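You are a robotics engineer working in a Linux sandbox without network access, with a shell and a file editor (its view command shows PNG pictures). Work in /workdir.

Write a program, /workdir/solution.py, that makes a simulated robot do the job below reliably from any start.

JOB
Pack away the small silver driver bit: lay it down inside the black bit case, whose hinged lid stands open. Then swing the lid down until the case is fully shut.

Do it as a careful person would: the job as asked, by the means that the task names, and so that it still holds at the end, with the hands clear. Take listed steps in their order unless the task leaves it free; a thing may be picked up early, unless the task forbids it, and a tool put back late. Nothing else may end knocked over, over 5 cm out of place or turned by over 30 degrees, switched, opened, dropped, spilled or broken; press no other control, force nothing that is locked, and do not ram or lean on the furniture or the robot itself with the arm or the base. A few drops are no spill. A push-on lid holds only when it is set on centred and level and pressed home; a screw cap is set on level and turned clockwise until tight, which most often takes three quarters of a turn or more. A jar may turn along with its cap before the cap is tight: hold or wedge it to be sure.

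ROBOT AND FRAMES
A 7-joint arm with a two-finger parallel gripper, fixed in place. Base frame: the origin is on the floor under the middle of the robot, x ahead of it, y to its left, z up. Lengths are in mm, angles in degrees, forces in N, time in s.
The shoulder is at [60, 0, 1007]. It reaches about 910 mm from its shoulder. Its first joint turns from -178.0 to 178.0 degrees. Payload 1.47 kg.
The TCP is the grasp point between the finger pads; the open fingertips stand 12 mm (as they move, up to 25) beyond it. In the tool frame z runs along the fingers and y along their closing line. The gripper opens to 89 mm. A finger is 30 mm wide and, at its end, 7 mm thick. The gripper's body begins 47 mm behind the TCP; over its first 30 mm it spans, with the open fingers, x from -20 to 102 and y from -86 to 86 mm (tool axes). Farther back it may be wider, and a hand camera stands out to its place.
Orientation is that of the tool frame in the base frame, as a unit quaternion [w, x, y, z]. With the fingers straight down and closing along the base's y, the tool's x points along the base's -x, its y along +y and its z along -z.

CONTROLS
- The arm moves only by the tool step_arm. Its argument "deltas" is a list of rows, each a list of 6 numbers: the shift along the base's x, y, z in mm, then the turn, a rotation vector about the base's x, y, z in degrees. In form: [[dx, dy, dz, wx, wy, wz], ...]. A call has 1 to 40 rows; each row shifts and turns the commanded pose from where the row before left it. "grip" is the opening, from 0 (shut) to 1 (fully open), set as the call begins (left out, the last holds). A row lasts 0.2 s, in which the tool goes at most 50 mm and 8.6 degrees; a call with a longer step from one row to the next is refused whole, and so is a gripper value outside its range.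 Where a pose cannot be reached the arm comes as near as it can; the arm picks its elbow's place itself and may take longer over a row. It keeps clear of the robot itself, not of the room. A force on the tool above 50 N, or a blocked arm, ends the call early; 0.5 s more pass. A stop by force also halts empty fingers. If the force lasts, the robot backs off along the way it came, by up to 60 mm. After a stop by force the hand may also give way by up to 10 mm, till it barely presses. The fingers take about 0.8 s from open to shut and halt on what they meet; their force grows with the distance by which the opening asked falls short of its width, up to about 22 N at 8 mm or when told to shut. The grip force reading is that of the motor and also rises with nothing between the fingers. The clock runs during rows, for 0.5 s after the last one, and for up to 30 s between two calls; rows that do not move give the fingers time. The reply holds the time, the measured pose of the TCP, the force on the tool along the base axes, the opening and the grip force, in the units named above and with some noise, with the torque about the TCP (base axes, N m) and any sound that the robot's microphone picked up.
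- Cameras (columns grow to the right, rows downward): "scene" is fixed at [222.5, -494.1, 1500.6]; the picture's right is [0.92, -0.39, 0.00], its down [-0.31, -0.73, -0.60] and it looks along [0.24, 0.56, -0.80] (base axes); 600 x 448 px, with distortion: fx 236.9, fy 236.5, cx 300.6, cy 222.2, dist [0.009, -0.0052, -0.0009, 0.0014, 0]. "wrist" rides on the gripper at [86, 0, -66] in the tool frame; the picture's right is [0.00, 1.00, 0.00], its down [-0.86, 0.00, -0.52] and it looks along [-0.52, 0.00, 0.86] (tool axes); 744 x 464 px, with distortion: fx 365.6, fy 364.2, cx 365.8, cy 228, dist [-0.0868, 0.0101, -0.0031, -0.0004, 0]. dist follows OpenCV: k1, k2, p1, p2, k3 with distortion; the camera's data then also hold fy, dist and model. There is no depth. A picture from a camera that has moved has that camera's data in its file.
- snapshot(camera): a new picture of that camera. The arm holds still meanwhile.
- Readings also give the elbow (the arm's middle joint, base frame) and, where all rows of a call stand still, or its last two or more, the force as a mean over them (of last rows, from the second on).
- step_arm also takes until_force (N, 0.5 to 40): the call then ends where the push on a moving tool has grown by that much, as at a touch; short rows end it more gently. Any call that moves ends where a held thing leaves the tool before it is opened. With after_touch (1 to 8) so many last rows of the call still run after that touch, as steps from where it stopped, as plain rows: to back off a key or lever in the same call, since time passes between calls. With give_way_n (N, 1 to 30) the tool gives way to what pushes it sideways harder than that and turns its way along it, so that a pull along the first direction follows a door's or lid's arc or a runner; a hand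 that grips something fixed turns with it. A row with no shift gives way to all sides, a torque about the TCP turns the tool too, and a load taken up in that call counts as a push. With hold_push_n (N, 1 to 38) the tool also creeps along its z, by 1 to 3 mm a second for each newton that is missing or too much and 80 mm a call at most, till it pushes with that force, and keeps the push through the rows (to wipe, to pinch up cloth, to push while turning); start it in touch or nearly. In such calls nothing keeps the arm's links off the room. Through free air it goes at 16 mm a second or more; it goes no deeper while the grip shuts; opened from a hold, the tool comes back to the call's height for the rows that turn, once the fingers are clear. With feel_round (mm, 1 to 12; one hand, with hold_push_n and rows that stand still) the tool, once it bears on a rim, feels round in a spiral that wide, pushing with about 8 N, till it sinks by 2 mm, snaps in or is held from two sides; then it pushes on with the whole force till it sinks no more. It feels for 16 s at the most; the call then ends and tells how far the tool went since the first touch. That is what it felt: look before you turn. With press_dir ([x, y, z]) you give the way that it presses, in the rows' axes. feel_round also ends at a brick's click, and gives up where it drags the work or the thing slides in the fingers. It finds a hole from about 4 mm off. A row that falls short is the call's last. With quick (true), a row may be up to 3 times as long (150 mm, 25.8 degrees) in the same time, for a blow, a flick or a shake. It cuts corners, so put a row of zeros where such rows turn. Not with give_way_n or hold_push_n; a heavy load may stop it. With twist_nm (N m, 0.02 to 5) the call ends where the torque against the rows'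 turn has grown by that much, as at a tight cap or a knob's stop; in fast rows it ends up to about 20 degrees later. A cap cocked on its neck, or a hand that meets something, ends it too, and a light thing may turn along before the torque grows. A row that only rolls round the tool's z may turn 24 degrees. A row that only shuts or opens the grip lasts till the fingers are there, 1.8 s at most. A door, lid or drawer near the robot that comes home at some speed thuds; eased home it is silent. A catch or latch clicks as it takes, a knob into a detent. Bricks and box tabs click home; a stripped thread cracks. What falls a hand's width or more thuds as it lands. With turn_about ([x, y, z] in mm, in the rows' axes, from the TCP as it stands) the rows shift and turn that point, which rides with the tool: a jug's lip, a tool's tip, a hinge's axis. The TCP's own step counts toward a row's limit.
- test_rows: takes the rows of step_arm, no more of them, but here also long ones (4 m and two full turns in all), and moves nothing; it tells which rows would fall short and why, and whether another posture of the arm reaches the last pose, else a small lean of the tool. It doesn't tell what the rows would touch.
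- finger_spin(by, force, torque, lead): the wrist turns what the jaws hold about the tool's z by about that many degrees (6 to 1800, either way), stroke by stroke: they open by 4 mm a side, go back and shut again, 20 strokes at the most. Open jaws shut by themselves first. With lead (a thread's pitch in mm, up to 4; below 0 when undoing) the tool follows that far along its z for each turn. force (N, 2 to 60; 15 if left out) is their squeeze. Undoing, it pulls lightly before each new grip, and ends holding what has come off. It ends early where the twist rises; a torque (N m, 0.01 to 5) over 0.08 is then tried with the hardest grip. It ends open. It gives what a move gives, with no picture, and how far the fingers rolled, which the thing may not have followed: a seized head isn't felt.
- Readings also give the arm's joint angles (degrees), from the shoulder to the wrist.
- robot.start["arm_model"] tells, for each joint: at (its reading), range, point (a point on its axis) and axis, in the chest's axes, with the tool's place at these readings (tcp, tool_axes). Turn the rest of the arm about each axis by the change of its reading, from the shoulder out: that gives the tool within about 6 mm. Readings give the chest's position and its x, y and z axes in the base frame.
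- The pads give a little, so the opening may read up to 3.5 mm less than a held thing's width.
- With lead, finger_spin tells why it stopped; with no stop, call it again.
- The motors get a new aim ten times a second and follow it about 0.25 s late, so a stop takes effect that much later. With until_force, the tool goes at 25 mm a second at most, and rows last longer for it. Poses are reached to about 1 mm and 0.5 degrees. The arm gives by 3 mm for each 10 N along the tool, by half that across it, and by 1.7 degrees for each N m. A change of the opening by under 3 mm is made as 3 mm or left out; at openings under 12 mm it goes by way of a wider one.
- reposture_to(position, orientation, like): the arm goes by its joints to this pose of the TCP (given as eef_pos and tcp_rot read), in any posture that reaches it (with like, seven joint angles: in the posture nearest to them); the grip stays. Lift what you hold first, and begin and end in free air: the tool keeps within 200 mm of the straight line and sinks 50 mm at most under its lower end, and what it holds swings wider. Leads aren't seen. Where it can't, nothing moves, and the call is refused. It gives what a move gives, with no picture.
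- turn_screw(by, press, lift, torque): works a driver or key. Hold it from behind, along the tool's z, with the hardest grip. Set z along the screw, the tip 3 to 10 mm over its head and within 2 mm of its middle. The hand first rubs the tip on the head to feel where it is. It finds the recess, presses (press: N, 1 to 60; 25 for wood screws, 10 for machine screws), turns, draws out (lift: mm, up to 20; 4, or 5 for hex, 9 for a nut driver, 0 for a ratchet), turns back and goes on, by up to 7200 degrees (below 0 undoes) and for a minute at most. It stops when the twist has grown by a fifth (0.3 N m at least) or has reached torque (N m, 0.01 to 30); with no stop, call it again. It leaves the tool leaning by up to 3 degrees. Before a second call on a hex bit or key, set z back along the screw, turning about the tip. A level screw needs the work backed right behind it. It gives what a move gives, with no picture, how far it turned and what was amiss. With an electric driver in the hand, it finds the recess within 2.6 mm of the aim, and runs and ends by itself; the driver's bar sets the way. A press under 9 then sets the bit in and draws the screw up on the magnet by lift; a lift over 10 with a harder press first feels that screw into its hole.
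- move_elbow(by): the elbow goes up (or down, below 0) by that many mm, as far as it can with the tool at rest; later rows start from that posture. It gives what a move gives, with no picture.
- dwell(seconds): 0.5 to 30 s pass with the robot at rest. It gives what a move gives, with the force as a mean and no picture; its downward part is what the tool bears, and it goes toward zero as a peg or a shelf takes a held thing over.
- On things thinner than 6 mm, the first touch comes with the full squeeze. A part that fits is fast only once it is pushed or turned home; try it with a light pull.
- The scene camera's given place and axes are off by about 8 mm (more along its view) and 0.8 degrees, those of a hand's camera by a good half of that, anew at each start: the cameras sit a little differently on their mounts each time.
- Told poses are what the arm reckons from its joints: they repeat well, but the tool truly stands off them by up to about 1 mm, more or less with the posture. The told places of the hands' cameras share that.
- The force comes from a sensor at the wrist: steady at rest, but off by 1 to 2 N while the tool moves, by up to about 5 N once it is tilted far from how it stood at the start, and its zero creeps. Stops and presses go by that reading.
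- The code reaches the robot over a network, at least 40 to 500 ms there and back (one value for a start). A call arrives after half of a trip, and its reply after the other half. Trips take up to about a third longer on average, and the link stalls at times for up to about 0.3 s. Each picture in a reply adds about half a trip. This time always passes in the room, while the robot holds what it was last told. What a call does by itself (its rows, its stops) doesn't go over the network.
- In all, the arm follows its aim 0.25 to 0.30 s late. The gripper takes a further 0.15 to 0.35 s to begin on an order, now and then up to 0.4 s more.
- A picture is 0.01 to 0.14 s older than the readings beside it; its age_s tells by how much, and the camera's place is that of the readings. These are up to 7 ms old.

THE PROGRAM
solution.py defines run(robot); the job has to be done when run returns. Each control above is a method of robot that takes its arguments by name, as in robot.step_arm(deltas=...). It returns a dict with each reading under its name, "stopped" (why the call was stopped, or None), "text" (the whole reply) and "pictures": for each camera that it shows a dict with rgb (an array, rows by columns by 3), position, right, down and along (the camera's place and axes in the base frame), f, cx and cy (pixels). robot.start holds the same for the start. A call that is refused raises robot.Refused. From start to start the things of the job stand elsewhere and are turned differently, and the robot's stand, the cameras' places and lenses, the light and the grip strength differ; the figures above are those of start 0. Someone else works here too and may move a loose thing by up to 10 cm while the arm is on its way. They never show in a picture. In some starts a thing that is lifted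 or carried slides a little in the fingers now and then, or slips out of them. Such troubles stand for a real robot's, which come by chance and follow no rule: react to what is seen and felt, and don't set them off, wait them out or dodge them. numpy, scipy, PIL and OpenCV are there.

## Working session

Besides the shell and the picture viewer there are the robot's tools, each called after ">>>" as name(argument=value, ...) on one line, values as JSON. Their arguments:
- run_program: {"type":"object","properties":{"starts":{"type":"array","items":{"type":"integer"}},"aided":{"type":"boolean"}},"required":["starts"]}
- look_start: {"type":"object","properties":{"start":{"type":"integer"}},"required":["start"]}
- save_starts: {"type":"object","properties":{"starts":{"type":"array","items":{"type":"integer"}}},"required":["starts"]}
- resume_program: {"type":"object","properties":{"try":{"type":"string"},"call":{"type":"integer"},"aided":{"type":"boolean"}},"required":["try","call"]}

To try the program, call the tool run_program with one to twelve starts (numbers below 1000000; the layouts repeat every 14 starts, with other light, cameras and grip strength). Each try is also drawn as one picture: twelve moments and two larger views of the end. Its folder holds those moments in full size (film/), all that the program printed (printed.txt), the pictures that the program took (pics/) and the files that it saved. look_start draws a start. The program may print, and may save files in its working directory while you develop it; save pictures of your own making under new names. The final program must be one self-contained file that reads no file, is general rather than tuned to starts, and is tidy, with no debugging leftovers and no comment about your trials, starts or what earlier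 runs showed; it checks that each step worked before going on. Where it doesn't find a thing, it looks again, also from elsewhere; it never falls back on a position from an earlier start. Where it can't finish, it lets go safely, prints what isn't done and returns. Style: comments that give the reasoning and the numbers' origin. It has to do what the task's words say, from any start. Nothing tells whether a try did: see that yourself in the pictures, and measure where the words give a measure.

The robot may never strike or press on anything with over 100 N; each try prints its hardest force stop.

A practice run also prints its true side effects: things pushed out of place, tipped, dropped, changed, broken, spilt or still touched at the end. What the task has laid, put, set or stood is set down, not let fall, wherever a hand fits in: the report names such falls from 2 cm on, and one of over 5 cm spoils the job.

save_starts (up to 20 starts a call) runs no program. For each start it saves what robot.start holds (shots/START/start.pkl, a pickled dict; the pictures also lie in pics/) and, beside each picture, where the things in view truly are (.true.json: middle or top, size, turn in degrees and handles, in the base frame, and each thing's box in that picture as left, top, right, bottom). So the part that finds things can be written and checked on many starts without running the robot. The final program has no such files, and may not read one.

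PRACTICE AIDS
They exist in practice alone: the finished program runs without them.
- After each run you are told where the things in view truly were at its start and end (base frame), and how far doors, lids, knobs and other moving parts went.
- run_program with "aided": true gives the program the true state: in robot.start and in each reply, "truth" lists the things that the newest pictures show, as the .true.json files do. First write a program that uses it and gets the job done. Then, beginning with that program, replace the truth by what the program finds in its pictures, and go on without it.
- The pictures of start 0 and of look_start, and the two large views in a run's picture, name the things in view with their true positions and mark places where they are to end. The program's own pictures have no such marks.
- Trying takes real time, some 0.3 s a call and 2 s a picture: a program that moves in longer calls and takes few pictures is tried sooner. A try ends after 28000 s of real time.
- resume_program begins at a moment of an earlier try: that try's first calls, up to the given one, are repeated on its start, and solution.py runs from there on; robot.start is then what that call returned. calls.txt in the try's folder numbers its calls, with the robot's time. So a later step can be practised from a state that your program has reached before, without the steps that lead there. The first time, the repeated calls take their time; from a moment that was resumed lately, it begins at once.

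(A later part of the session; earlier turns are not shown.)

```bash
cd /workdir; cat > dev/p0_head.py <<'EOF'
"""Lay the driver bit in the open bit case, then swing the lid shut.

Plan: photograph the bench from above with the hand camera; from those pictures
calibrate that camera, map the heights of everything on the bench and find the
case and the bit; pick the bit up, lay it on the case's floor, push the lid
over and press it home.  Every step is checked by sight or touch.

Lengths are in mm, angles in degrees, forces in N, all in the base frame unless
the tool frame is named.
"""
import itertools
from dataclasses import dataclass

import cv2
import numpy as np
from scipy import ndimage
from scipy.optimize import least_squares
from scipy.spatial.transform import Rotation

UP = np.array([0.0, 0.0, 1.0])


# ------------------------------------------------------------------ geometry

def unit(v):
    v = np.asarray(v, float)
    return v / np.linalg.norm(v, axis=-1, keepdims=True)


def heading(degrees):
    """The level unit vector at that angle from the base's x."""
    return np.array([np.cos(np.radians(degrees)), np.sin(np.radians(degrees)), 0.0])


def bearing(v):
    return float(np.degrees(np.arctan2(v[1], v[0])))


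def level(v):
    return np.array([v[0], v[1], 0.0])


def turn(axis, degrees):
    return Rotation.from_rotvec(np.radians(degrees) * unit(axis)).as_matrix()


def box_corners(xs, ys, zs):
    return np.array(list(itertools.product(xs, ys, zs)), float)


def box_points(xs, ys, zs, step):
    """Points on the faces of an axis-parallel box, about a step apart."""
    ticks = [np.linspace(a, b, int(np.ceil((b - a) / step)) + 1) for a, b in (xs, ys, zs)]
    grid = np.stack(np.meshgrid(*ticks, indexing="ij"), -1)
    shell = np.ones(grid.shape[:3], bool)
    shell[1:-1, 1:-1, 1:-1] = False
    return grid[shell]


# ---------------------------------------------------------------- hand shape

FULL_OPENING = 89.0


def tip_length(opening):
    """How far the fingertips stand beyond the TCP.

    Each finger rides on a 55 mm link, which swings it from 12 mm out when open
    to 25 mm out when nearly shut.
    """
    return np.sqrt(55.0 ** 2 - (opening / 2 - 9.0) ** 2) - 30.0


def finger_boxes(opening):
    """Boxes (x, y and z ranges in the tool frame) round both fingers and their links."""
    gap, tip = opening / 2, tip_length(opening)
    # 30 mm wide and 7 mm thick at the end; the rest is measured off pictures of the hand.
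    one = [((-16, 16), (gap, gap + 7), (tip - 10, tip)),
           ((-16, 16), (gap, gap + 13), (tip - 38, tip - 10)),
           ((-16, 16), (gap, gap + 19), (tip - 50, tip - 38)),
           ((-16, 16), (gap, gap + 34), (tip - 58, tip - 50)),
           ((-9, 9), (gap, gap + 48), (tip - 85, tip - 58))]
    return one + [(x, (-y[1], -y[0]), z) for x, y, z in one]


# Beyond the fingers, measured off pictures of the hand: the gripper's body, the
# box on its back, the camera and its stalk, the cable plug and the wrist's tube.
BODY_BOXES = [((-25, 25), (-50, 50), (-80, -47)),
              ((-37, 37), (-49, 49), (-150, -80)),
              ((-54, -25), (-18, 18), (-118, -76)),
              ((64, 104), (-20, 20), (-97, -58)),
              ((35, 66), (-8, 8), (-122, -86)),
              ((-12, 12), (-52, -35), (-170, -145)),
              ((-40, 40), (-40, 40), (-290, -150))]


def hand_points(opening, step=8.0):
    return np.vstack([box_points(*box, step) for box in finger_boxes(opening)]
                     + [box_points(*box, 1.5 * step) for box in BODY_BOXES])
EOF
cat > dev/p1_camera.py <<'EOF'


# ------------------------------------------------------------------- cameras

def sample(image, u, v, outside=0.0):
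    """Bilinear samples of an image at pixel positions of any shape."""
    shape, count, width = np.shape(u), np.size(u), 1024
    maps = [np.resize(np.clip(a, -1e4, 1e4).astype(np.float32), (-(-count // width), width))
            for a in (u, v)]
    out = cv2.remap(image, *maps, cv2.INTER_LINEAR, borderValue=(outside,) * 4)
    return out.reshape(-1, *image.shape[2:])[:count].reshape(shape + image.shape[2:])


class View:
    """One picture, freed of lens distortion, with its camera's pose."""

    def __init__(self, picture, hand=None):
        """hand is (TCP, tool axes, opening) for a picture by the hand camera."""
        self.hand = hand
        self.K = np.array([[picture["f"], 0, picture["cx"]],
                           [0, picture.get("fy", picture["f"]), picture["cy"]], [0, 0, 1.0]])
        rgb = np.ascontiguousarray(picture["rgb"])
        maps = cv2.initUndistortRectifyMap(self.K, np.array(picture.get("dist", [0] * 5), float),
                                           None, self.K, rgb.shape[1::-1], cv2.CV_32FC1)
        self.rgb = cv2.remap(rgb, *maps, cv2.INTER_CUBIC, borderMode=cv2.BORDER_REPLICATE)
        self.told = (np.array(picture["position"], float), Rotation.from_matrix(
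            np.column_stack([picture[k] for k in ("right", "down", "along")])).as_matrix())
        self.features = None
        self.remount(np.zeros(6))

    def pose(self, mount):
        """Place and axes, given the mount's error (shift and turn in the camera's axes)."""
        position, axes = self.told
        return (position + axes @ mount[:3],
                axes @ Rotation.from_rotvec(np.radians(mount[3:])).as_matrix())

    def remount(self, mount):
        self.position, self.axes = self.pose(mount)
        self.clear = np.zeros(self.rgb.shape[:2], np.float32)
        self.clear[2:-2, 2:-2] = 1
        if self.hand is not None:
            # Blank out the fingers: widely while the mount's error is unknown.
            tcp, axes, opening = self.hand
            margin = 2.5 if mount.any() else 8.0
            for box in finger_boxes(opening):
                corners = box_corners(*[(a - margin, b + margin) for a, b in box])
                u, v, _ = self.project(corners @ axes.T + tcp)
                outline = cv2.convexHull(np.c_[u, v].clip(-3000, 3000).astype(np.int32))
                cv2.fillConvexPoly(self.clear, outline, 0)

    def project(self, points):
        c = (points - self.position) @ self.axes
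        depth = np.maximum(c[..., 2], 1e-3)
        return (self.K[0, 0] * c[..., 0] / depth + self.K[0, 2],
                self.K[1, 1] * c[..., 1] / depth + self.K[1, 2], depth)

    def rays(self, u, v):
        c = np.stack([(u - self.K[0, 2]) / self.K[0, 0], (v - self.K[1, 2]) / self.K[1, 1],
                      np.ones(np.shape(u))], -1)
        return c @ self.axes.T

    def on_plane(self, u, v, z):
        """Where the pixels' rays meet the level plane (or planes) at height z."""
        rays = self.rays(u, v)
        return self.position + rays * ((z - self.position[2]) / np.minimum(rays[..., 2], -1e-3))[..., None]

    def from_plane(self, z):
        """The homography from (x, y, 1) on the level plane at height z to pixels."""
        return self.K @ self.axes.T @ np.column_stack([[1, 0, 0], [0, 1, 0], UP * z - self.position])

    def read(self, image, points):
        """Samples of an image of this view at base-frame points, and which are in sight."""
        u, v, _ = self.project(points)
        return sample(image, u, v), sample(self.clear, u, v) > 0.99


def matched_pixels(a, b):
    """Pixel positions of the SIFT features that two views share."""
    for view in (a, b):
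        if view.features is None:
            grey = cv2.cvtColor(view.rgb, cv2.COLOR_RGB2GRAY)
            # The low threshold admits wood grain; the precise upscale avoids a quarter-pixel bias.
            sift = cv2.SIFT_create(1200, 3, 0.012, 10, 1.6, True)
            keys, codes = sift.detectAndCompute(grey, view.clear.astype(np.uint8))
            view.features = np.array([k.pt for k in keys]).reshape(-1, 2), codes
    if min(len(a.features[0]), len(b.features[0])) < 2:
        return np.zeros((0, 2)), np.zeros((0, 2))
    pairs = cv2.BFMatcher().knnMatch(a.features[1], b.features[1], k=2)
    good = np.array([(m.queryIdx, m.trainIdx) for m, n in pairs if m.distance < 0.75 * n.distance],
                    int).reshape(-1, 2)
    return a.features[0][good[:, 0]], b.features[0][good[:, 1]]


def calibrate(views):
    """The hand camera's mounting error, from features that the views share.

    The rays to one feature from two views have to meet; the error that makes
    them miss least is taken, held to its stated size (5 mm, 0.5 degrees).
    """
    pairs = []
    for i, j in itertools.combinations(range(len(views)), 2):
        a, b = views[i], views[j]
        if 30 < np.linalg.norm(a.position - b.position) < 420:
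            pa, pb = matched_pixels(a, b)
            pairs.append((i, j, unit(a.rays(*pa.T) @ a.axes), unit(b.rays(*pb.T) @ b.axes)))
    spread = np.array([5, 5, 5, 0.5, 0.5, 0.5])

    def misses(mount):
        poses = [view.pose(mount) for view in views]
        out = [mount / spread * 0.7]
        for i, j, ra, rb in pairs:
            base = unit(poses[j][0] - poses[i][0])
            na, nb = np.cross(base, ra @ poses[i][1].T), np.cross(base, rb @ poses[j][1].T)
            size = np.sqrt((na ** 2).sum(1) + (nb ** 2).sum(1))
            out.append(views[0].K[0, 0] * (np.cross(na, nb) @ base) / size)  # in pixels
        return np.concatenate(out)

    mount = np.zeros(6)
    for tolerance in (3.0, 0.6):
        mount = least_squares(misses, mount, loss="cauchy", f_scale=tolerance, x_scale=spread).x
    return mount


class Grid:
    """A level raster: cell (row, column) lies at corner + cell * (column, row)."""

    def __init__(self, centre, half, cell):
        self.cell, self.size = cell, int(2 * half / cell) + 1
        self.corner = np.array(centre[:2], float) - half
        self.to_base = np.array([[cell, 0, self.corner[0]], [0, cell, self.corner[1]], [0, 0, 1.0]])

    def points(self, z):
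        ticks = np.arange(self.size) * self.cell
        x, y = np.meshgrid(self.corner[0] + ticks, self.corner[1] + ticks)
        return np.stack([x, y, np.broadcast_to(z, x.shape)], -1)

    def index(self, points):
        """Column and row of base-frame points."""
        return tuple((points[..., k] - self.corner[k]) / self.cell for k in (0, 1))

    def warp(self, view, image, z):
        """An image of the view as it would lie on the level plane at height z."""
        return cv2.warpPerspective(image, view.from_plane(z) @ self.to_base, (self.size,) * 2,
                                   flags=cv2.INTER_LINEAR | cv2.WARP_INVERSE_MAP)


def bench_height(views):
    """The height at which the views agree best about the wood's grain."""
    grid = Grid(np.mean([view.position for view in views], axis=0), 450, 2.5)
    grains = []
    for view in views:
        grey = cv2.cvtColor(view.rgb, cv2.COLOR_RGB2GRAY).astype(np.float32)
        fine = cv2.GaussianBlur(grey, (0, 0), 1.2) - cv2.GaussianBlur(grey, (0, 0), 4)
        fine /= np.sqrt(cv2.GaussianBlur(fine ** 2, (0, 0), 6) + 0.5)
        # Only the light half of a picture counts: the floor and most things are darker.
        light = grey > np.percentile(grey, 50)
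        grains.append(fine * light * view.clear)

    def agreement(z):
        laid = [grid.warp(view, grain, z) for view, grain in zip(views, grains)]
        return float((sum(laid) ** 2 - sum(a ** 2 for a in laid)).sum())

    lowest = min(view.position[2] for view in views)
    best = max(np.arange(600, lowest - 150, 4.0), key=agreement)
    return float(max(best + np.arange(-4, 4.1, 0.5), key=agreement))
EOF
cat > dev/lib.py <<'EOF'
import glob,pickle,time,sys
for f in sorted(glob.glob('/workdir/dev/p[0-9]_*.py')): exec(compile(open(f).read(),f,'exec'))
SETS=sorted(glob.glob('/workdir/runs/00[56]_start*'),key=lambda s:int(s.split('start')[1]))
def load(d):
    S=pickle.load(open(d+'/shots.pkl','rb'))
    V=[View(s['pic'],(s['p'],s['R'],s['w'])) for s in S if s['cam']=='wrist']
    return V,S[-1]['truth'],S
EOF
cat > /tmp/t.py <<'EOF'
exec(open('/workdir/dev/lib.py').read())
M={}
for d in SETS:
    V,T,S=load(d);t=time.time()
    z0=bench_height(V[:4])
    m4=calibrate(V[:4]);m=calibrate(V);t1=time.time()
    for v in V:v.remount(m)
    z=bench_height(V)
    M[d]=m
    print(d[-2:],m4.round(1),m.round(2),z0,z,round(t1-t,1),round(time.time()-t1,1))
pickle.dump(M,open('/workdir/dev/mounts.pkl','wb'))
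EOF
python3 /tmp/t.py
```

```text
28 [-0.6 -0.9  0.1 -0.2  0.5  0.4] [-1.17  0.62 -4.84 -0.22  0.44  0.2 ] 910.5 915.0 1.4 0.8
29 [-0.3  0.6 -0.2 -0.1 -0.  -0. ] [-0.51 -0.33  2.44 -0.1  -0.14 -0.18] 917.0 915.5 1.2 0.8
30 [-2.2  7.4  0.3  0.  -0.1 -0.1] [-3.97  5.77 -1.16 -0.26 -0.05 -0.28] 912.0 915.0 1.1 0.8
31 [-4.5 -2.4  0.   0.4 -0.6 -0. ] [-2.34  2.51  1.51  0.51 -0.61  0.17] 925.5 914.0 1.2 0.9
32 [ 1.2  1.4  0.1 -0.   0.5 -0.1] [ 2.25  0.85  6.11 -0.15  0.34 -0.22] 888.0 915.0 1.4 0.9
33 [ 4.8  0.8 -0.1 -0.4  0.2 -0.4] [ 2.99 -0.29 -1.5  -0.59  0.19 -0.65] 901.5 914.5 1.2 1.0
34 [-2.1 -1.7  0.2 -0.2 -0.7  0.4] [-4.94  0.87  5.85 -0.26 -0.66  0.15] 601.5 914.0 1.2 0.8
35 [ 3.7  1.7  0.2 -0.1 -0.1 -0.4] [ 3.27  3.72  2.75 -0.03  0.05 -0.28] 909.0 914.5 1.2 0.9
36 [ 2.1  0.1 -0.1 -0.3  0.3 -0.4] [ 3.19  3.22  3.73 -0.2   0.26 -0.28] 930.5 914.0 1.2 0.8
37 [ 0.6 -0.5 -0.  -0.2  0.  -0.1] [ 1.08 -3.59  9.17 -0.22  0.1   0.03] 927.0 915.0 1.2 0.8
38 [ 1.1  2.2 -0.3 -0.2  0.2 -0. ] [-1.58 -0.04 -2.65 -0.31  0.27 -0.13] 913.0 914.5 1.3 1.0
39 [-3.3  3.8 -0.2 -0.2 -0.  -0.2] [-3.    2.09 -4.7  -0.19  0.04 -0.08] 909.0 915.5 1.4 1.1
40 [-0.1 -2.4  0.1 -0.4 -0.6  0.3] [-4.25 -1.36  5.04 -0.37 -0.61 -0.1 ] 602.0 915.5 1.4 0.9
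41 [-1.  -0.8 -0.   0.1 -0.5  0.3] [ 0.31 -2.39 -1.27  0.03 -0.43  0.45] 901.0 915.0 1.2 0.8
```

```bash
cd /workdir; cat > dev/p2_relief.py <<'EOF'


# ------------------------------------------------------ heights on the bench

# Heights over the bench that are tried for each pixel: closely spaced where the
# hand will work, sparsely for the tallest things and for the floor far below.
LEVELS = np.r_[-920, -750, -600, -470, -360, -270, -190, -130, -85, -55, -32, -18, -10,
               np.arange(-4, 172, 4), np.arange(174, 340, 8)].astype(float)


def even_out(views, bench):
    """Give each view an image .even, in which the bench's wood is (1, 1, 1).

    Exposure and colour cast change from picture to picture; wood is what the
    light pixels mostly are where the views overlap.
    """
    grid = Grid(np.mean([view.position for view in views], axis=0), 500, 8)
    laid = np.array([np.where(grid.warp(view, view.clear, bench)[..., None] > 0.99,
                              grid.warp(view, cv2.blur(view.rgb, (5, 5)), bench), 0)
                     for view in views], float)
    grey = laid.mean(-1)
    seen = grey > 0
    light = np.array([g > 0.7 * np.percentile(g[s], 90) for g, s in zip(grey, seen)])
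    wood = light.sum(0) >= np.maximum(0.7 * seen.sum(0), 1)
    for view, image, mask in zip(views, laid, light):
        colour = np.median(image[mask & wood if (mask & wood).sum() > 30 else mask], axis=0)
        view.even = (view.rgb / colour).astype(np.float32)


def smooth_costs(cost, small, large):
    """Semi-global matching: sum the costs along rows and columns, charging for steps."""
    total = np.zeros_like(cost)
    for axis, way in itertools.product((0, 1), (1, -1)):
        lines, sums, jumps = (np.moveaxis(a, axis, 0)[::way] for a in (cost, total, large))
        run = np.zeros_like(lines[0])
        for line, out, jump in zip(lines, sums, jumps):
            run -= run.min(1, keepdims=True)
            best = np.minimum(run, jump[:, None])
            best[:, 1:] = np.minimum(best[:, 1:], run[:, :-1] + small)
            best[:, :-1] = np.minimum(best[:, :-1], run[:, 1:] + small)
            run = line + best
            out += run
    return total


def pixel_heights(view, others, bench):
    """The height of what each pixel shows, by a plane sweep at half resolution."""
    def prepared(v):
        colour = np.sqrt(cv2.pyrDown(v.even))
        grey = colour.mean(2)
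        fine = grey - cv2.GaussianBlur(grey, (0, 0), 2)
        fine /= np.sqrt(cv2.GaussianBlur(fine ** 2, (0, 0), 2) + 0.006 ** 2)
        # Shading differs between views far more than hue and fine texture do.
        channels = np.dstack([3 * grey, 8 * (colour[..., 0] - colour[..., 2]),
                              8 * (colour[..., 1] - grey), 0.25 * fine])
        return np.where(v.clear[::2, ::2, None] > 0, channels, 100).astype(np.float32)

    half = np.diag([0.5, 0.5, 1])
    own, sources = prepared(view), [prepared(other) for other in others]
    size, add_up = own.shape[1::-1], np.ones((1, 4), np.float32)
    cost = np.empty((len(LEVELS), *own.shape[:2]), np.float32)
    for k, z in enumerate(bench + LEVELS):
        to_plane = np.linalg.inv(half @ view.from_plane(z))
        each = []
        for other, source in zip(others, sources):
            laid = cv2.warpPerspective(source, half @ other.from_plane(z) @ to_plane, size,
                                       flags=cv2.INTER_LINEAR | cv2.WARP_INVERSE_MAP,
                                       borderValue=(100,) * 4)
            gap = cv2.transform(cv2.absdiff(own, laid), add_up)
            # Out of the other's sight costs about as much as a poor match.
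            each.append(cv2.blur(np.where(gap > 20, np.float32(0.45), np.minimum(gap, 1)), (3, 3)))
        each = np.array(each)
        # The worst view is left out, as something may hide the spot from it.
        cost[k] = (each.sum(0) - each.max(0)) / (len(each) - 1) if len(each) > 2 else each.mean(0)
    edges = cv2.morphologyEx(own[..., :3], cv2.MORPH_GRADIENT, np.ones((3, 3))).sum(2)
    total = smooth_costs(np.ascontiguousarray(cost.transpose(1, 2, 0)), 0.12,
                         0.5 + 2.5 / (1 + (edges / 0.4) ** 2))
    return np.where(view.clear[::2, ::2] > 0, bench + LEVELS[total.argmin(2)], np.nan).astype(np.float32)


def height_map(views, bench, grid):
    """The top of whatever stands on each cell of the grid.

    Each view votes on each point in space: free where it sees past the point,
    solid where it sees a surface at the point, and weakly solid behind that.
    """
    for view in views:
        others = sorted((other for other in views if other is not view),
                        key=lambda other: np.linalg.norm(other.position - view.position))
        view.heights = pixel_heights(view, others[:4], bench)
    half = np.diag([0.5, 0.5, 1])
    top = np.full((grid.size,) * 2, bench, np.float32)
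    for z in bench + LEVELS[LEVELS >= 8]:
        votes = np.zeros_like(top)
        hits = np.zeros_like(top)
        for view in views:
            seen = cv2.warpPerspective(view.heights, half @ view.from_plane(z) @ grid.to_base, top.shape,
                                       flags=cv2.INTER_NEAREST | cv2.WARP_INVERSE_MAP,
                                       borderValue=np.nan) - z
            at = (seen >= -5) & (seen < 22)
            hits += at
            votes += at + 0.35 * (seen >= 22) - (seen < -5)
        solid = cv2.morphologyEx(((votes > 0) & (hits >= 2)).astype(np.uint8), cv2.MORPH_OPEN,
                                 np.ones((2, 2)))
        top[solid > 0] = z
    return top
EOF
cat >> dev/lib.py <<'EOF'
MOUNTS=pickle.load(open('/workdir/dev/mounts.pkl','rb'))
def ready(d):
    V,T,S=load(d)
    for v in V:v.remount(MOUNTS[d])
    even_out(V,915.)
    return V,T,S
def colour(h,lo=-20,hi=200):
    return cv2.applyColorMap(np.clip((np.nan_to_num(h,nan=-999)-915-lo)/(hi-lo)*255,0,255).astype(np.uint8),cv2.COLORMAP_TURBO)
def draw_truth(im,g,T,sc=1):
    for n,t in T.items():
        if 'centre' in t and 'size' in t:
            a=heading(t['yaw'])*t['size'][0]/2;b=heading(t['yaw']+90)*t['size'][1]/2;c=np.array(t['centre'])
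            P=np.array([c+a+b,c+a-b,c-a-b,c-a+b]);u,v=g.index(P)
            cv2.polylines(im,[((np.c_[u,v]+.5)*sc).astype(np.int32)],True,(255,255,255),1)
EOF
cat > /tmp/t.py <<'EOF'
exec(open('/workdir/dev/lib.py').read())
V,T,S=ready(SETS[4]);g=Grid(T['driver bit']['centre'],360,3)
print({n:t.get('size') for n,t in T.items()})
t=time.time();top=height_map(V,915.,g);print(time.time()-t)
a=np.vstack([np.hstack([colour(v.heights) for v in V[k:k+2]]) for k in (0,2,4,6)])
im=cv2.resize(colour(top),None,fx=3,fy=3,interpolation=0);draw_truth(im,g,T,3)
W=np.zeros((a.shape[0],a.shape[1]+im.shape[1],3),np.uint8);W[:,:a.shape[1]]=a;W[:im.shape[0],a.shape[1]:]=im[::-1]
cv2.imwrite('/tmp/a.png',W)
EOF
python3 /tmp/t.py
```

```text
{'driver bit': [50.0, 7.0, 6.0], 'bit case_in': [156.0, 86.0], 'bit case lid': None, 'spray trigger': None, 'pack five release button': None, 'battery pack': [112.0, 74.0, 50.0], 'pack four release button': None, 'bit case': [170.0, 100.0, 50.0], 'spray bottle': [124.0, 78.0, 295.0], 'battery charger': [150.0, 96.0, 58.0], 'trim router': [112.0, 93.0, 211.0], 'router switch': None, 'pack one release button': None, 'timber wedge': [200.0, 80.0, 58.0], 'hand sander': [150.0, 85.0, 138.0], 'drill guide': [130.0, 60.0, 119.0], 'flat carpenter pencil': [14.0, 8.0, 177.0]}
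5.32945990562439
```

View /tmp/a.png

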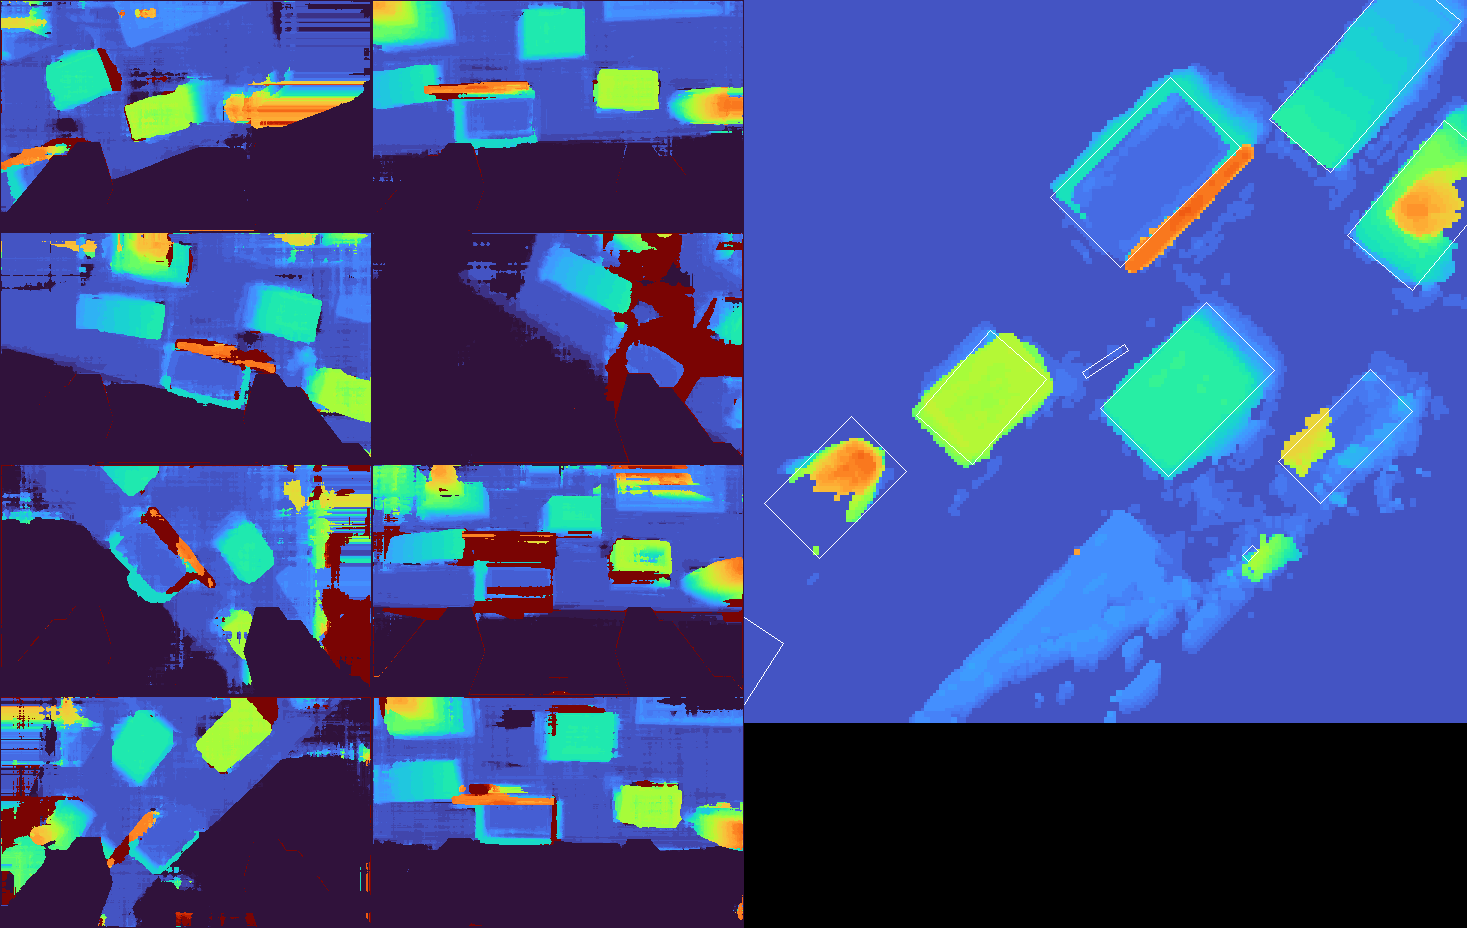

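```bash
cd /workdir; cat > dev/p3_case.py <<'EOF'


# ------------------------------------------------------------------ the case

# The case's measures; its x runs along the hinge and its y points at the hinge.
HALF_LENGTH, HALF_WIDTH, RIM, WALL, FLOOR = 85.0, 50.0, 50.0, 7.0, 4.0
LID_THICKNESS, LID_TAB = 14.0, 7.0


@dataclass
class Case:
    foot: np.ndarray    # the middle of its underside
    yaw: float
    lid: float = 90.0   # how far the lid stands open
    fit: float = 0.0    # the share of its outline that the pictures confirm

    @property
    def axes(self):
        return np.column_stack([heading(self.yaw), heading(self.yaw + 90), UP])

    def to_base(self, points):
        return np.asarray(points, float) @ self.axes.T + self.foot

    def to_own(self, points):
        return (points - self.foot) @ self.axes

    def on_lid(self, points, angle=None):
        """Base-frame places of points given as (along hinge, from hinge, over lid's inside)."""
        a = np.radians(self.lid if angle is None else angle)
        axes = np.array([[1, 0, 0], [0, -np.cos(a), np.sin(a)], [0, np.sin(a), np.cos(a)]])
        return self.to_base(np.asarray(points, float) @ axes + [0, HALF_WIDTH, RIM])

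    def boxes(self):
        """The corners of the body and of the lid."""
        length = (-HALF_LENGTH, HALF_LENGTH)
        return np.array([self.to_base(box_corners(length, (-HALF_WIDTH, HALF_WIDTH), (0, RIM))),
                         self.on_lid(box_corners(length, (0, 2 * HALF_WIDTH), (0, LID_THICKNESS)))])

    def gap_to(self, other):
        """How far the body's corners lie from those of another estimate."""
        return float(np.linalg.norm(self.boxes()[0] - other.boxes()[0], axis=1).max())


def darkness(view):
    """1 for black plastic (under a third of the wood's brightness), 0 for wood."""
    return np.clip((0.62 - view.even.max(2)) / 0.3, 0, 1)


def case_guesses(views, bench, count=6):
    """Rough poses at which body and upright lid are dark in all views, and their surroundings not."""
    grid = Grid(np.mean([view.position for view in views], axis=0), 520, 5)
    darks = [darkness(view) * view.clear for view in views]
    layers = []
    for z in (25, 95, 135):
        seen = np.array([grid.warp(view, view.clear, bench + z) for view in views])
        dark = np.array([grid.warp(view, d, bench + z) for view, d in zip(views, darks)])
        solid = (dark.sum(0) / np.maximum(seen.sum(0), 1)) ** 3
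        layers.append(np.where(seen.sum(0) > 0.9, solid - 0.5, 0).astype(np.float32))
    stencil = Grid((0, 0), 130, grid.cell).points(0.0)
    yaws, scores = np.arange(-180, 180, 6.0), []
    for yaw in yaws:
        x, y = np.abs(stencil @ heading(yaw)), stencil @ heading(yaw + 90)
        body = np.maximum(x - HALF_LENGTH, np.abs(y) - HALF_WIDTH)
        lid = np.maximum(x - HALF_LENGTH, np.abs(y - HALF_WIDTH - LID_THICKNESS / 2) - LID_THICKNESS / 2)
        score = 0
        for layer, shape, weight in zip(layers, (body, lid, lid), (0.5, 0.25, 0.25)):
            inside, around = shape < 0, (shape > 6) & (shape < 28)
            kernel = (inside / inside.sum() - around / around.sum()).astype(np.float32)
            score = score + weight * cv2.filter2D(layer, -1, kernel, borderType=cv2.BORDER_CONSTANT)
        scores.append(score)
    scores = np.array(scores)
    peaks = np.argwhere((scores == ndimage.maximum_filter(scores, 7, mode="wrap")) & (scores > 0.1))
    peaks = sorted(peaks, key=lambda p: -scores[tuple(p)])[:count]
    return [Case(grid.points(bench)[row, column], yaws[k]) for k, row, column in peaks]


def outline(case, view):
    """Points on the case's silhouette, as weights of its 16 corners, and their outward normals."""
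    corners = case.boxes()
    u, v, depth = view.project(corners)
    if depth.min() < 20:
        return np.zeros((0, 16)), np.zeros((0, 2))
    pixels = np.stack([u, v], -1).astype(np.float32)
    hulls = [cv2.convexHull(p, returnPoints=False)[:, 0] for p in pixels]
    weights, normals = [], []
    for k, hull in enumerate(hulls):
        other = pixels[1 - k][hulls[1 - k]]
        for a, b in zip(hull, np.roll(hull, -1)):
            length = np.linalg.norm(corners[k, a] - corners[k, b])
            along = unit(pixels[k, b] - pixels[k, a])
            normal = np.array([along[1], -along[0]])
            normal *= np.sign(normal @ (pixels[k, a] - pixels[k].mean(0)))
            for t in np.arange(10, length - 9, 6) / length:  # not on the rounded corners
                spot = (1 - t) * pixels[k, a] + t * pixels[k, b]
                if cv2.pointPolygonTest(other, spot.tolist(), True) < -4:
                    weights.append(np.eye(16)[8 * k + a] * (1 - t) + np.eye(16)[8 * k + b] * t)
                    normals.append(normal)
    return np.reshape(weights, (-1, 16)), np.reshape(normals, (-1, 2))


def outline_edges(case, view, reach):
    """The dark-to-light edge nearest each silhouette point, looked for within reach (mm)."""
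    weights, normals = outline(case, view)
    if not len(weights):
        return weights, normals, np.zeros((0, 2)), np.zeros(0), np.zeros(0, bool)
    u, v, depth = view.project(weights @ case.boxes().reshape(16, 3))
    per_mm = view.K[0, 0] / depth
    steps = np.arange(-reach - 3, reach + 3.1, 0.5)
    us, vs = (a[:, None] + np.outer(normals[:, k] * per_mm, steps) for k, a in enumerate((u, v)))
    in_sight = sample(view.clear, us, vs).min(1) > 0.99
    shade = np.sqrt(sample(cv2.GaussianBlur(view.even.mean(2), (0, 0), 0.8), us, vs))
    inner, outer = shade[:, 2:-10], shade[:, 10:-2]
    rise = (outer - inner) * (inner < 0.72)
    best = (rise * (1 - 0.4 * (steps[6:-6] / reach) ** 2)).argmax(1)
    rows = np.arange(len(best))
    found = np.c_[us[rows, best + 6], vs[rows, best + 6]]
    # Black against the floor rises by about 0.1 in this scale, against the wood by 0.4.
    strong = rise[rows, best] > 0.06
    return tuple(a[in_sight] for a in (weights, normals, found, steps[best + 6], strong))


def fit_case(case, views, reaches=(14, 8, 5, 4)):
    """Shift and turn the case and swing its lid until its silhouette lies on the pictures' edges."""
    for reach in reaches:
        edges = [outline_edges(case, view, reach) for view in views]

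        def moved(x, case=case):
            return Case(case.foot + [x[0], x[1], 0], case.yaw + x[2], case.lid + x[3])

        def misses(x, edges=edges, moved=moved):
            corners = moved(x).boxes().reshape(16, 3)
            out = [x / [30, 30, 20, 6]]  # a light pull to the guess, for what no edge pins down
            for view, (weights, normals, found, _, strong) in zip(views, edges):
                u, v, depth = view.project(weights[strong] @ corners)
                out.append(((np.c_[u, v] - found[strong]) * normals[strong]).sum(1) * depth / view.K[0, 0])
            return np.concatenate(out)

        case = moved(least_squares(misses, np.zeros(4), loss="cauchy", f_scale=reach / 4).x)
    edges = [outline_edges(case, view, 7) for view in views]
    on_edge = np.concatenate([strong & (np.abs(offset) <= 2.5) for *_, offset, strong in edges])
    case.fit = float(on_edge.sum() / max(len(on_edge), 40))
    return case


def find_case(views, bench):
    """The best-fitting open case in the views, or None."""
    cases = [fit_case(guess, views) for guess in case_guesses(views, bench)]
    return sorted(cases, key=lambda case: -case.fit)
EOF
cat > /tmp/t.py <<'EOF'
exec(open('/workdir/dev/lib.py').read())
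for d in SETS:
  V,T,S=ready(d);tr=Case(np.array(T['bit case_in']['top'])-[0,0,4],T['bit case_in']['yaw'])
  for W in (V,V[1:3],V[7:]):
    t=time.time();cs=find_case(W,915.)
    c=cs[0]
    print(d[-2:],len(W),tr.to_own(c.foot)[:2].round(1),round((c.yaw-tr.yaw+180)%360-180,1),round(c.lid,1),[(round(k.fit,2),int(k.gap_to(tr))) for k in cs[:4]],round(time.time()-t,1))
V,T,S=ready(SETS[4]);c=find_case(V,915.)[0];out=[]
for v in V[1:3]+V[4:]:
    im=(np.clip(v.even[...,::-1]*0.8,0,1)**0.6*255).astype(np.uint8);im=cv2.resize(im,None,fx=2,fy=2)
    w,n,f,o,s=outline_edges(c,v,7);u,vv,_=v.project(w@c.boxes().reshape(16,3))
    for a,b,ff,ss in zip(u,vv,f,s):
        cv2.circle(im,(int(2*a+1),int(2*b+1)),1,(0,0,255),-1)
    u,vv,_=v.project(c.foot+[0,0,70]);out.append(cv2.getRectSubPix(im,(520,440),(2*float(u),2*float(vv))))
cv2.imwrite('/tmp/a.png',np.vstack([np.hstack(out[:3]),np.hstack(out[3:])]))
EOF
python3 /tmp/t.py
```

```text
28 8 [1.4 2.8] -0.3 87.7 [(0.64, 3), (0.42, 199), (0.24, 169), (0.21, 200)] 2.8
28 2 [1.5 3.5] -0.2 87.2 [(0.64, 4), (0.45, 276), (0.32, 161), (0.3, 216)] 1.1
28 1 [-8.6 -1.4] 179.9 54.1 [(0.65, 205), (0.56, 17), (0.4, 413), (0.25, 225)] 0.8
29 8 [1.3 1.5] 0.4 88.0 [(0.81, 2), (0.41, 200), (0.33, 172), (0.29, 389)] 2.8
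29 2 [1.2 2.3] 0.7 87.8 [(0.76, 3), (0.43, 220), (0.28, 173), (0.25, 199)] 1.1
29 1 [2.  1.3] 0.0 87.8 [(0.66, 2), (0.42, 204), (0.35, 169), (0.25, 184)] 0.9
30 8 [-0.1  2.2] 0.2 87.9 [(0.77, 2), (0.41, 198), (0.35, 171), (0.35, 172)] 2.8
30 2 [-0.5  2.6] 0.8 88.4 [(0.66, 3), (0.39, 213), (0.21, 445), (0.18, 191)] 1.1
30 1 [0.4 2.7] 0.5 87.2 [(0.74, 3), (0.7, 202), (0.41, 179), (0.36, 197)] 0.8
31 8 [-0.1  1.6] 0.3 87.9 [(0.84, 2), (0.4, 171), (0.31, 492), (0.3, 266)] 2.8
31 2 [-0.6  0.5] 0.2 88.1 [(0.8, 1), (0.34, 465), (0.34, 179), (0.22, 496)] 1.0
31 1 [0.9 2.5] -0.2 87.5 [(0.84, 2), (0.47, 206), (0.39, 264), (0.38, 180)] 0.7
32 8 [-0.2  3.2] -0.3 87.2 [(0.86, 3), (0.3, 212), (0.26, 269), (0.19, 489)] 2.7
32 2 [-1.4  2.9] -0.3 87.2 [(0.85, 3), (0.45, 210), (0.33, 504), (0.3, 172)] 0.9
32 1 [1.1 3.2] 0.3 88.2 [(0.71, 3), (0.4, 239), (0.39, 285), (0.36, 413)] 0.7
33 8 [-1.5  1.2] 0.4 87.4 [(0.71, 2), (0.35, 172), (0.31, 266), (0.25, 203)] 2.6
33 2 [-0.7  0.7] 0.6 87.7 [(0.68, 2), (0.33, 439), (0.32, 172), (0.25, 469)] 1.0
33 1 [235.  -75.1] -66.0 90.0 [(0.37, 332), (0.35, 285), (0.31, 208), (0.31, 162)] 0.7
34 8 [0.6 1.3] -0.4 87.7 [(0.82, 2), (0.39, 206), (0.2, 267), (0.18, 202)] 2.7
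34 2 [0.4 2. ] -1.2 87.5 [(0.78, 4), (0.27, 202), (0.18, 418), (0.18, 180)] 1.0
34 1 [0.7 2.1] -0.4 87.5 [(0.92, 2), (0.77, 213), (0.37, 463), (0.3, 181)] 0.7
35 8 [-1.1  1.5] 0.3 88.0 [(0.8, 2), (0.44, 198), (0.23, 186), (0.21, 194)] 2.6
35 2 [-1.7  1.2] 0.4 88.2 [(0.79, 2), (0.35, 200), (0.33, 233), (0.33, 499)] 1.1
35 1 [-1.3  1.8] 0.2 89.0 [(0.92, 2), (0.53, 198), (0.44, 228), (0.4, 180)] 0.8
36 8 [2.7 1.2] 0.5 82.6 [(0.68, 3), (0.43, 200), (0.3, 455), (0.27, 360)] 2.6
36 2 [2.8 3.2] 0.4 81.5 [(0.65, 4), (0.45, 200), (0.43, 171), (0.34, 212)] 1.0
36 1 [2.9 3.2] 0.7 81.4 [(0.63, 5), (0.45, 175), (0.41, 213), (0.38, 181)] 0.8
37 8 [-1.2  2.8] -0.2 88.0 [(0.87, 3), (0.29, 211), (0.26, 488), (0.25, 269)] 2.7
37 2 [-1.4  1.5] -0.1 88.6 [(0.81, 2), (0.5, 205), (0.2, 435), (0.18, 214)] 1.0
37 1 [-0.7  4. ] -0.2 87.5 [(0.94, 4), (0.77, 210), (0.21, 182), (0.14, 85)] 0.7
38 8 [-1.1  0.8] -0.5 88.2 [(0.86, 2), (0.48, 199), (0.29, 170), (0.24, 433)] 2.8
38 2 [-1.2  0.9] -0.5 89.0 [(0.93, 2), (0.53, 198), (0.23, 171), (0.23, 189)] 1.0
38 1 [-1.6 -0.4] -0.3 89.6 [(0.95, 2), (0.68, 206), (0.49, 199), (0.3, 186)] 0.8
39 8 [1.4 1.7] -0.5 83.0 [(0.79, 3), (0.46, 199), (0.35, 214), (0.29, 168)] 2.8
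39 2 [1.9 1.7] -0.9 82.8 [(0.8, 4), (0.3, 224), (0.3, 158), (0.29, 256)] 1.1
39 1 [  2.8 -18.3] -1.1 94.5 [(0.62, 20), (0.51, 155), (0.5, 229), (0.42, 52)] 0.8
40 8 [3.  1.7] 0.5 87.5 [(0.67, 4), (0.39, 171), (0.3, 170), (0.28, 200)] 2.7
40 2 [-2.6  2. ] -0.3 87.4 [(0.79, 3), (0.58, 264), (0.32, 178), (0.25, 322)] 1.0
40 1 [-2.2  1.3] 0.0 88.0 [(0.7, 2), (0.64, 239), (0.51, 162), (0.5, 206)] 0.8
41 8 [-0.9  1.6] -0.1 87.8 [(0.83, 2), (0.37, 212), (0.2, 201), (0.17, 206)] 2.7
41 2 [-1.8  2.2] -0.6 87.5 [(0.73, 3), (0.61, 200), (0.34, 222), (0.24, 519)] 1.1
41 1 [-0.5  2.1] -0.2 87.8 [(0.96, 2), (0.78, 212), (0.44, 172), (0.39, 181)] 0.8
```

View /tmp/a.png

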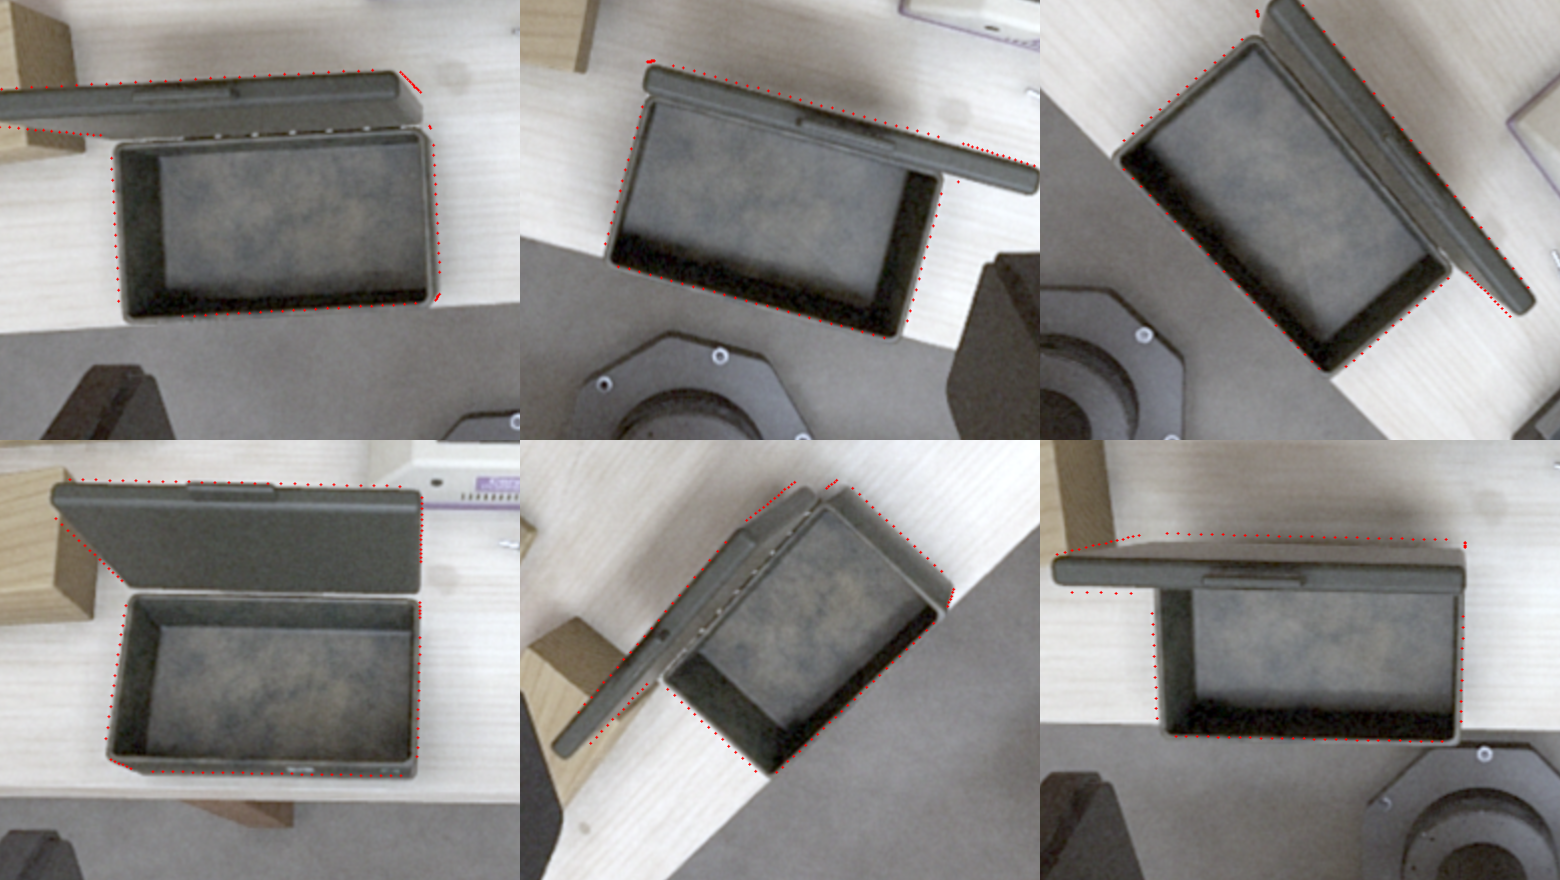

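```bash
cd /workdir; cat > /tmp/t.py <<'EOF'
exec(open('/workdir/dev/lib.py').read())
D=[]
for d in SETS:
  V,T,S=ready(d);D.append((V,Case(np.array(T['bit case_in']['top'])-[0,0,4],T['bit case_in']['yaw'])))
x=np.array([85,50,0,50,85,0,100,0,14.])
def mk(x):
    def boxes(self):
        return np.array([self.to_base(box_corners((-x[0],x[0]), (-x[1], x[1]), (x[2], x[3]))),
                         self.on_lid(box_corners((-x[4],x[4]), (x[5], x[6]), (x[7], x[8])))])
    Case.boxes=boxes
for it in range(3):
    mk(x);E=[(c,v,outline_edges(c,v,6)) for V,c in D for v in V]
    def f(y):
        mk(y);out=[]
        for c,view,(w,n,fo,_,s) in E:
            u,v,dp=view.project(w[s]@c.boxes().reshape(16,3));out.append(((np.c_[u,v]-fo[s])*n[s]).sum(1)*dp/365)
        return np.concatenate(out)
    x=least_squares(f,x,loss='cauchy',f_scale=1).x;print(x.round(1),np.median(np.abs(f(x))))
EOF
python3 /tmp/t.py
```

```text
[83.3 48.4 -0.5 49.5 83.2  0.9 98.   1.  12.8] 0.6639715438313454
[83.  48.1 -0.8 49.5 83.   1.1 97.8  1.1 12.7] 0.7084604698898228
[83.  48.  -0.9 49.4 83.   1.7 97.7  1.  12.7] 0.554809545875208
```

```bash
cd /workdir; python3 - <<'EOF'
f='dev/p3_case.py';s=open(f).read()
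a=s.index('    def boxes(self):');b=s.index('    def gap_to')
s=s[:a]+'''    def boxes(self):
        """The corners of body and lid as they look: rounded edges take 2 mm off each outline."""
        x, y = HALF_LENGTH - 2, HALF_WIDTH - 2
        return np.array([self.to_base(box_corners((-x, x), (-y, y), (0, RIM))),
                         self.on_lid(box_corners((-x, x), (2, 2 + 2 * y), (1, LID_THICKNESS - 1)))])

'''+s[b:]
open(f,'w').write(s)
EOF
cat > /tmp/t.py <<'EOF'
exec(open('/workdir/dev/lib.py').read())
rows=[]
for d in SETS:
  V,T,S=ready(d);tr=Case(np.array(T['bit case_in']['top'])-[0,0,4],T['bit case_in']['yaw'])
  o=[]
  for W in (V,V[1:3]):
    cs=find_case(W,915.);c=cs[0]
    o+=[tr.to_own(c.foot)[:2].round(1),round((c.yaw-tr.yaw+180)%360-180,1),round(c.lid,1),[(round(k.fit,2),int(k.gap_to(tr))) for k in cs[:2]]]
  print(d[-2:],*o)
  b=T['driver bit'];P=Grid((0,0),45,0.55).points(0.)[50:-50];P=P@np.c_[heading(b['yaw']),heading(b['yaw']+90),UP].T+b['centre']
  ims=[v.read(v.even,P) for v in V];ims=[i*m[...,None] for i,m in ims]
  ims.append(np.median(ims,0))
  rows.append((np.clip(np.hstack(ims)[...,::-1]*0.75,0,1)*255).astype(np.uint8))
cv2.imwrite('/tmp/a.png',np.vstack(rows))
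EOF
python3 /tmp/t.py
```

```text
28 [-0.1  0.2] -0.5 90.1 [(0.83, 1), (0.58, 192)] [-0.2  0.2] -0.4 90.0 [(0.81, 0), (0.46, 268)]
29 [ 2.1 -0.4] 0.1 90.2 [(0.94, 2), (0.51, 194)] [3.4 0.3] 0.6 90.0 [(0.91, 4), (0.51, 214)]
30 [0.9 0.2] 0.1 90.2 [(0.91, 1), (0.87, 191)] [1.3 0.4] 0.4 90.4 [(0.84, 1), (0.4, 208)]
31 [0.1 0.1] 0.0 89.9 [(0.94, 0), (0.42, 192)] [1.2 0.8] -0.2 89.2 [(0.95, 1), (0.35, 460)]
32 [0.2 1.3] -0.5 89.0 [(0.96, 2), (0.38, 207)] [-0.2  1.6] -0.4 88.9 [(0.95, 2), (0.48, 206)]
33 [ 0.3 -0.7] 0.4 89.8 [(0.91, 1), (0.37, 166)] [ 1.5 -0.8] 0.5 89.7 [(0.76, 2), (0.43, 434)]
34 [ 1.7 -0.8] -0.2 89.8 [(0.95, 2), (0.48, 201)] [ 2.1 -0.4] -0.2 89.7 [(0.93, 2), (0.52, 205)]
35 [ 0.2 -0.2] 0.4 90.1 [(0.93, 0), (0.49, 192)] [-0.1 -0.5] 0.3 90.2 [(0.94, 0), (0.44, 197)]
36 [ 1.6 -0.2] 0.6 84.0 [(0.81, 2), (0.54, 193)] [1.6 0.9] 0.4 83.5 [(0.8, 2), (0.65, 193)]
37 [0.1 0.9] 0.0 89.9 [(0.96, 0), (0.33, 209)] [-0.   0.7] 0.0 90.1 [(0.98, 0), (0.54, 200)]
38 [-0.1 -0.6] -0.4 90.1 [(0.95, 1), (0.51, 191)] [-0.2 -0.2] -0.5 90.0 [(0.97, 1), (0.53, 192)]
39 [ 0.5 -0.2] -0.6 84.8 [(0.87, 1), (0.54, 192)] [ 0.7 -0.4] -1.0 84.9 [(0.91, 2), (0.41, 222)]
40 [ 0.8 -0.2] 0.3 89.9 [(0.94, 1), (0.43, 192)] [0.4 0.1] 0.2 89.7 [(0.97, 0), (0.65, 255)]
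41 [ 0.3 -0.6] -0.0 89.9 [(0.94, 0), (0.42, 206)] [ 0.1 -0.2] -0.1 89.7 [(0.9, 0), (0.68, 193)]
```

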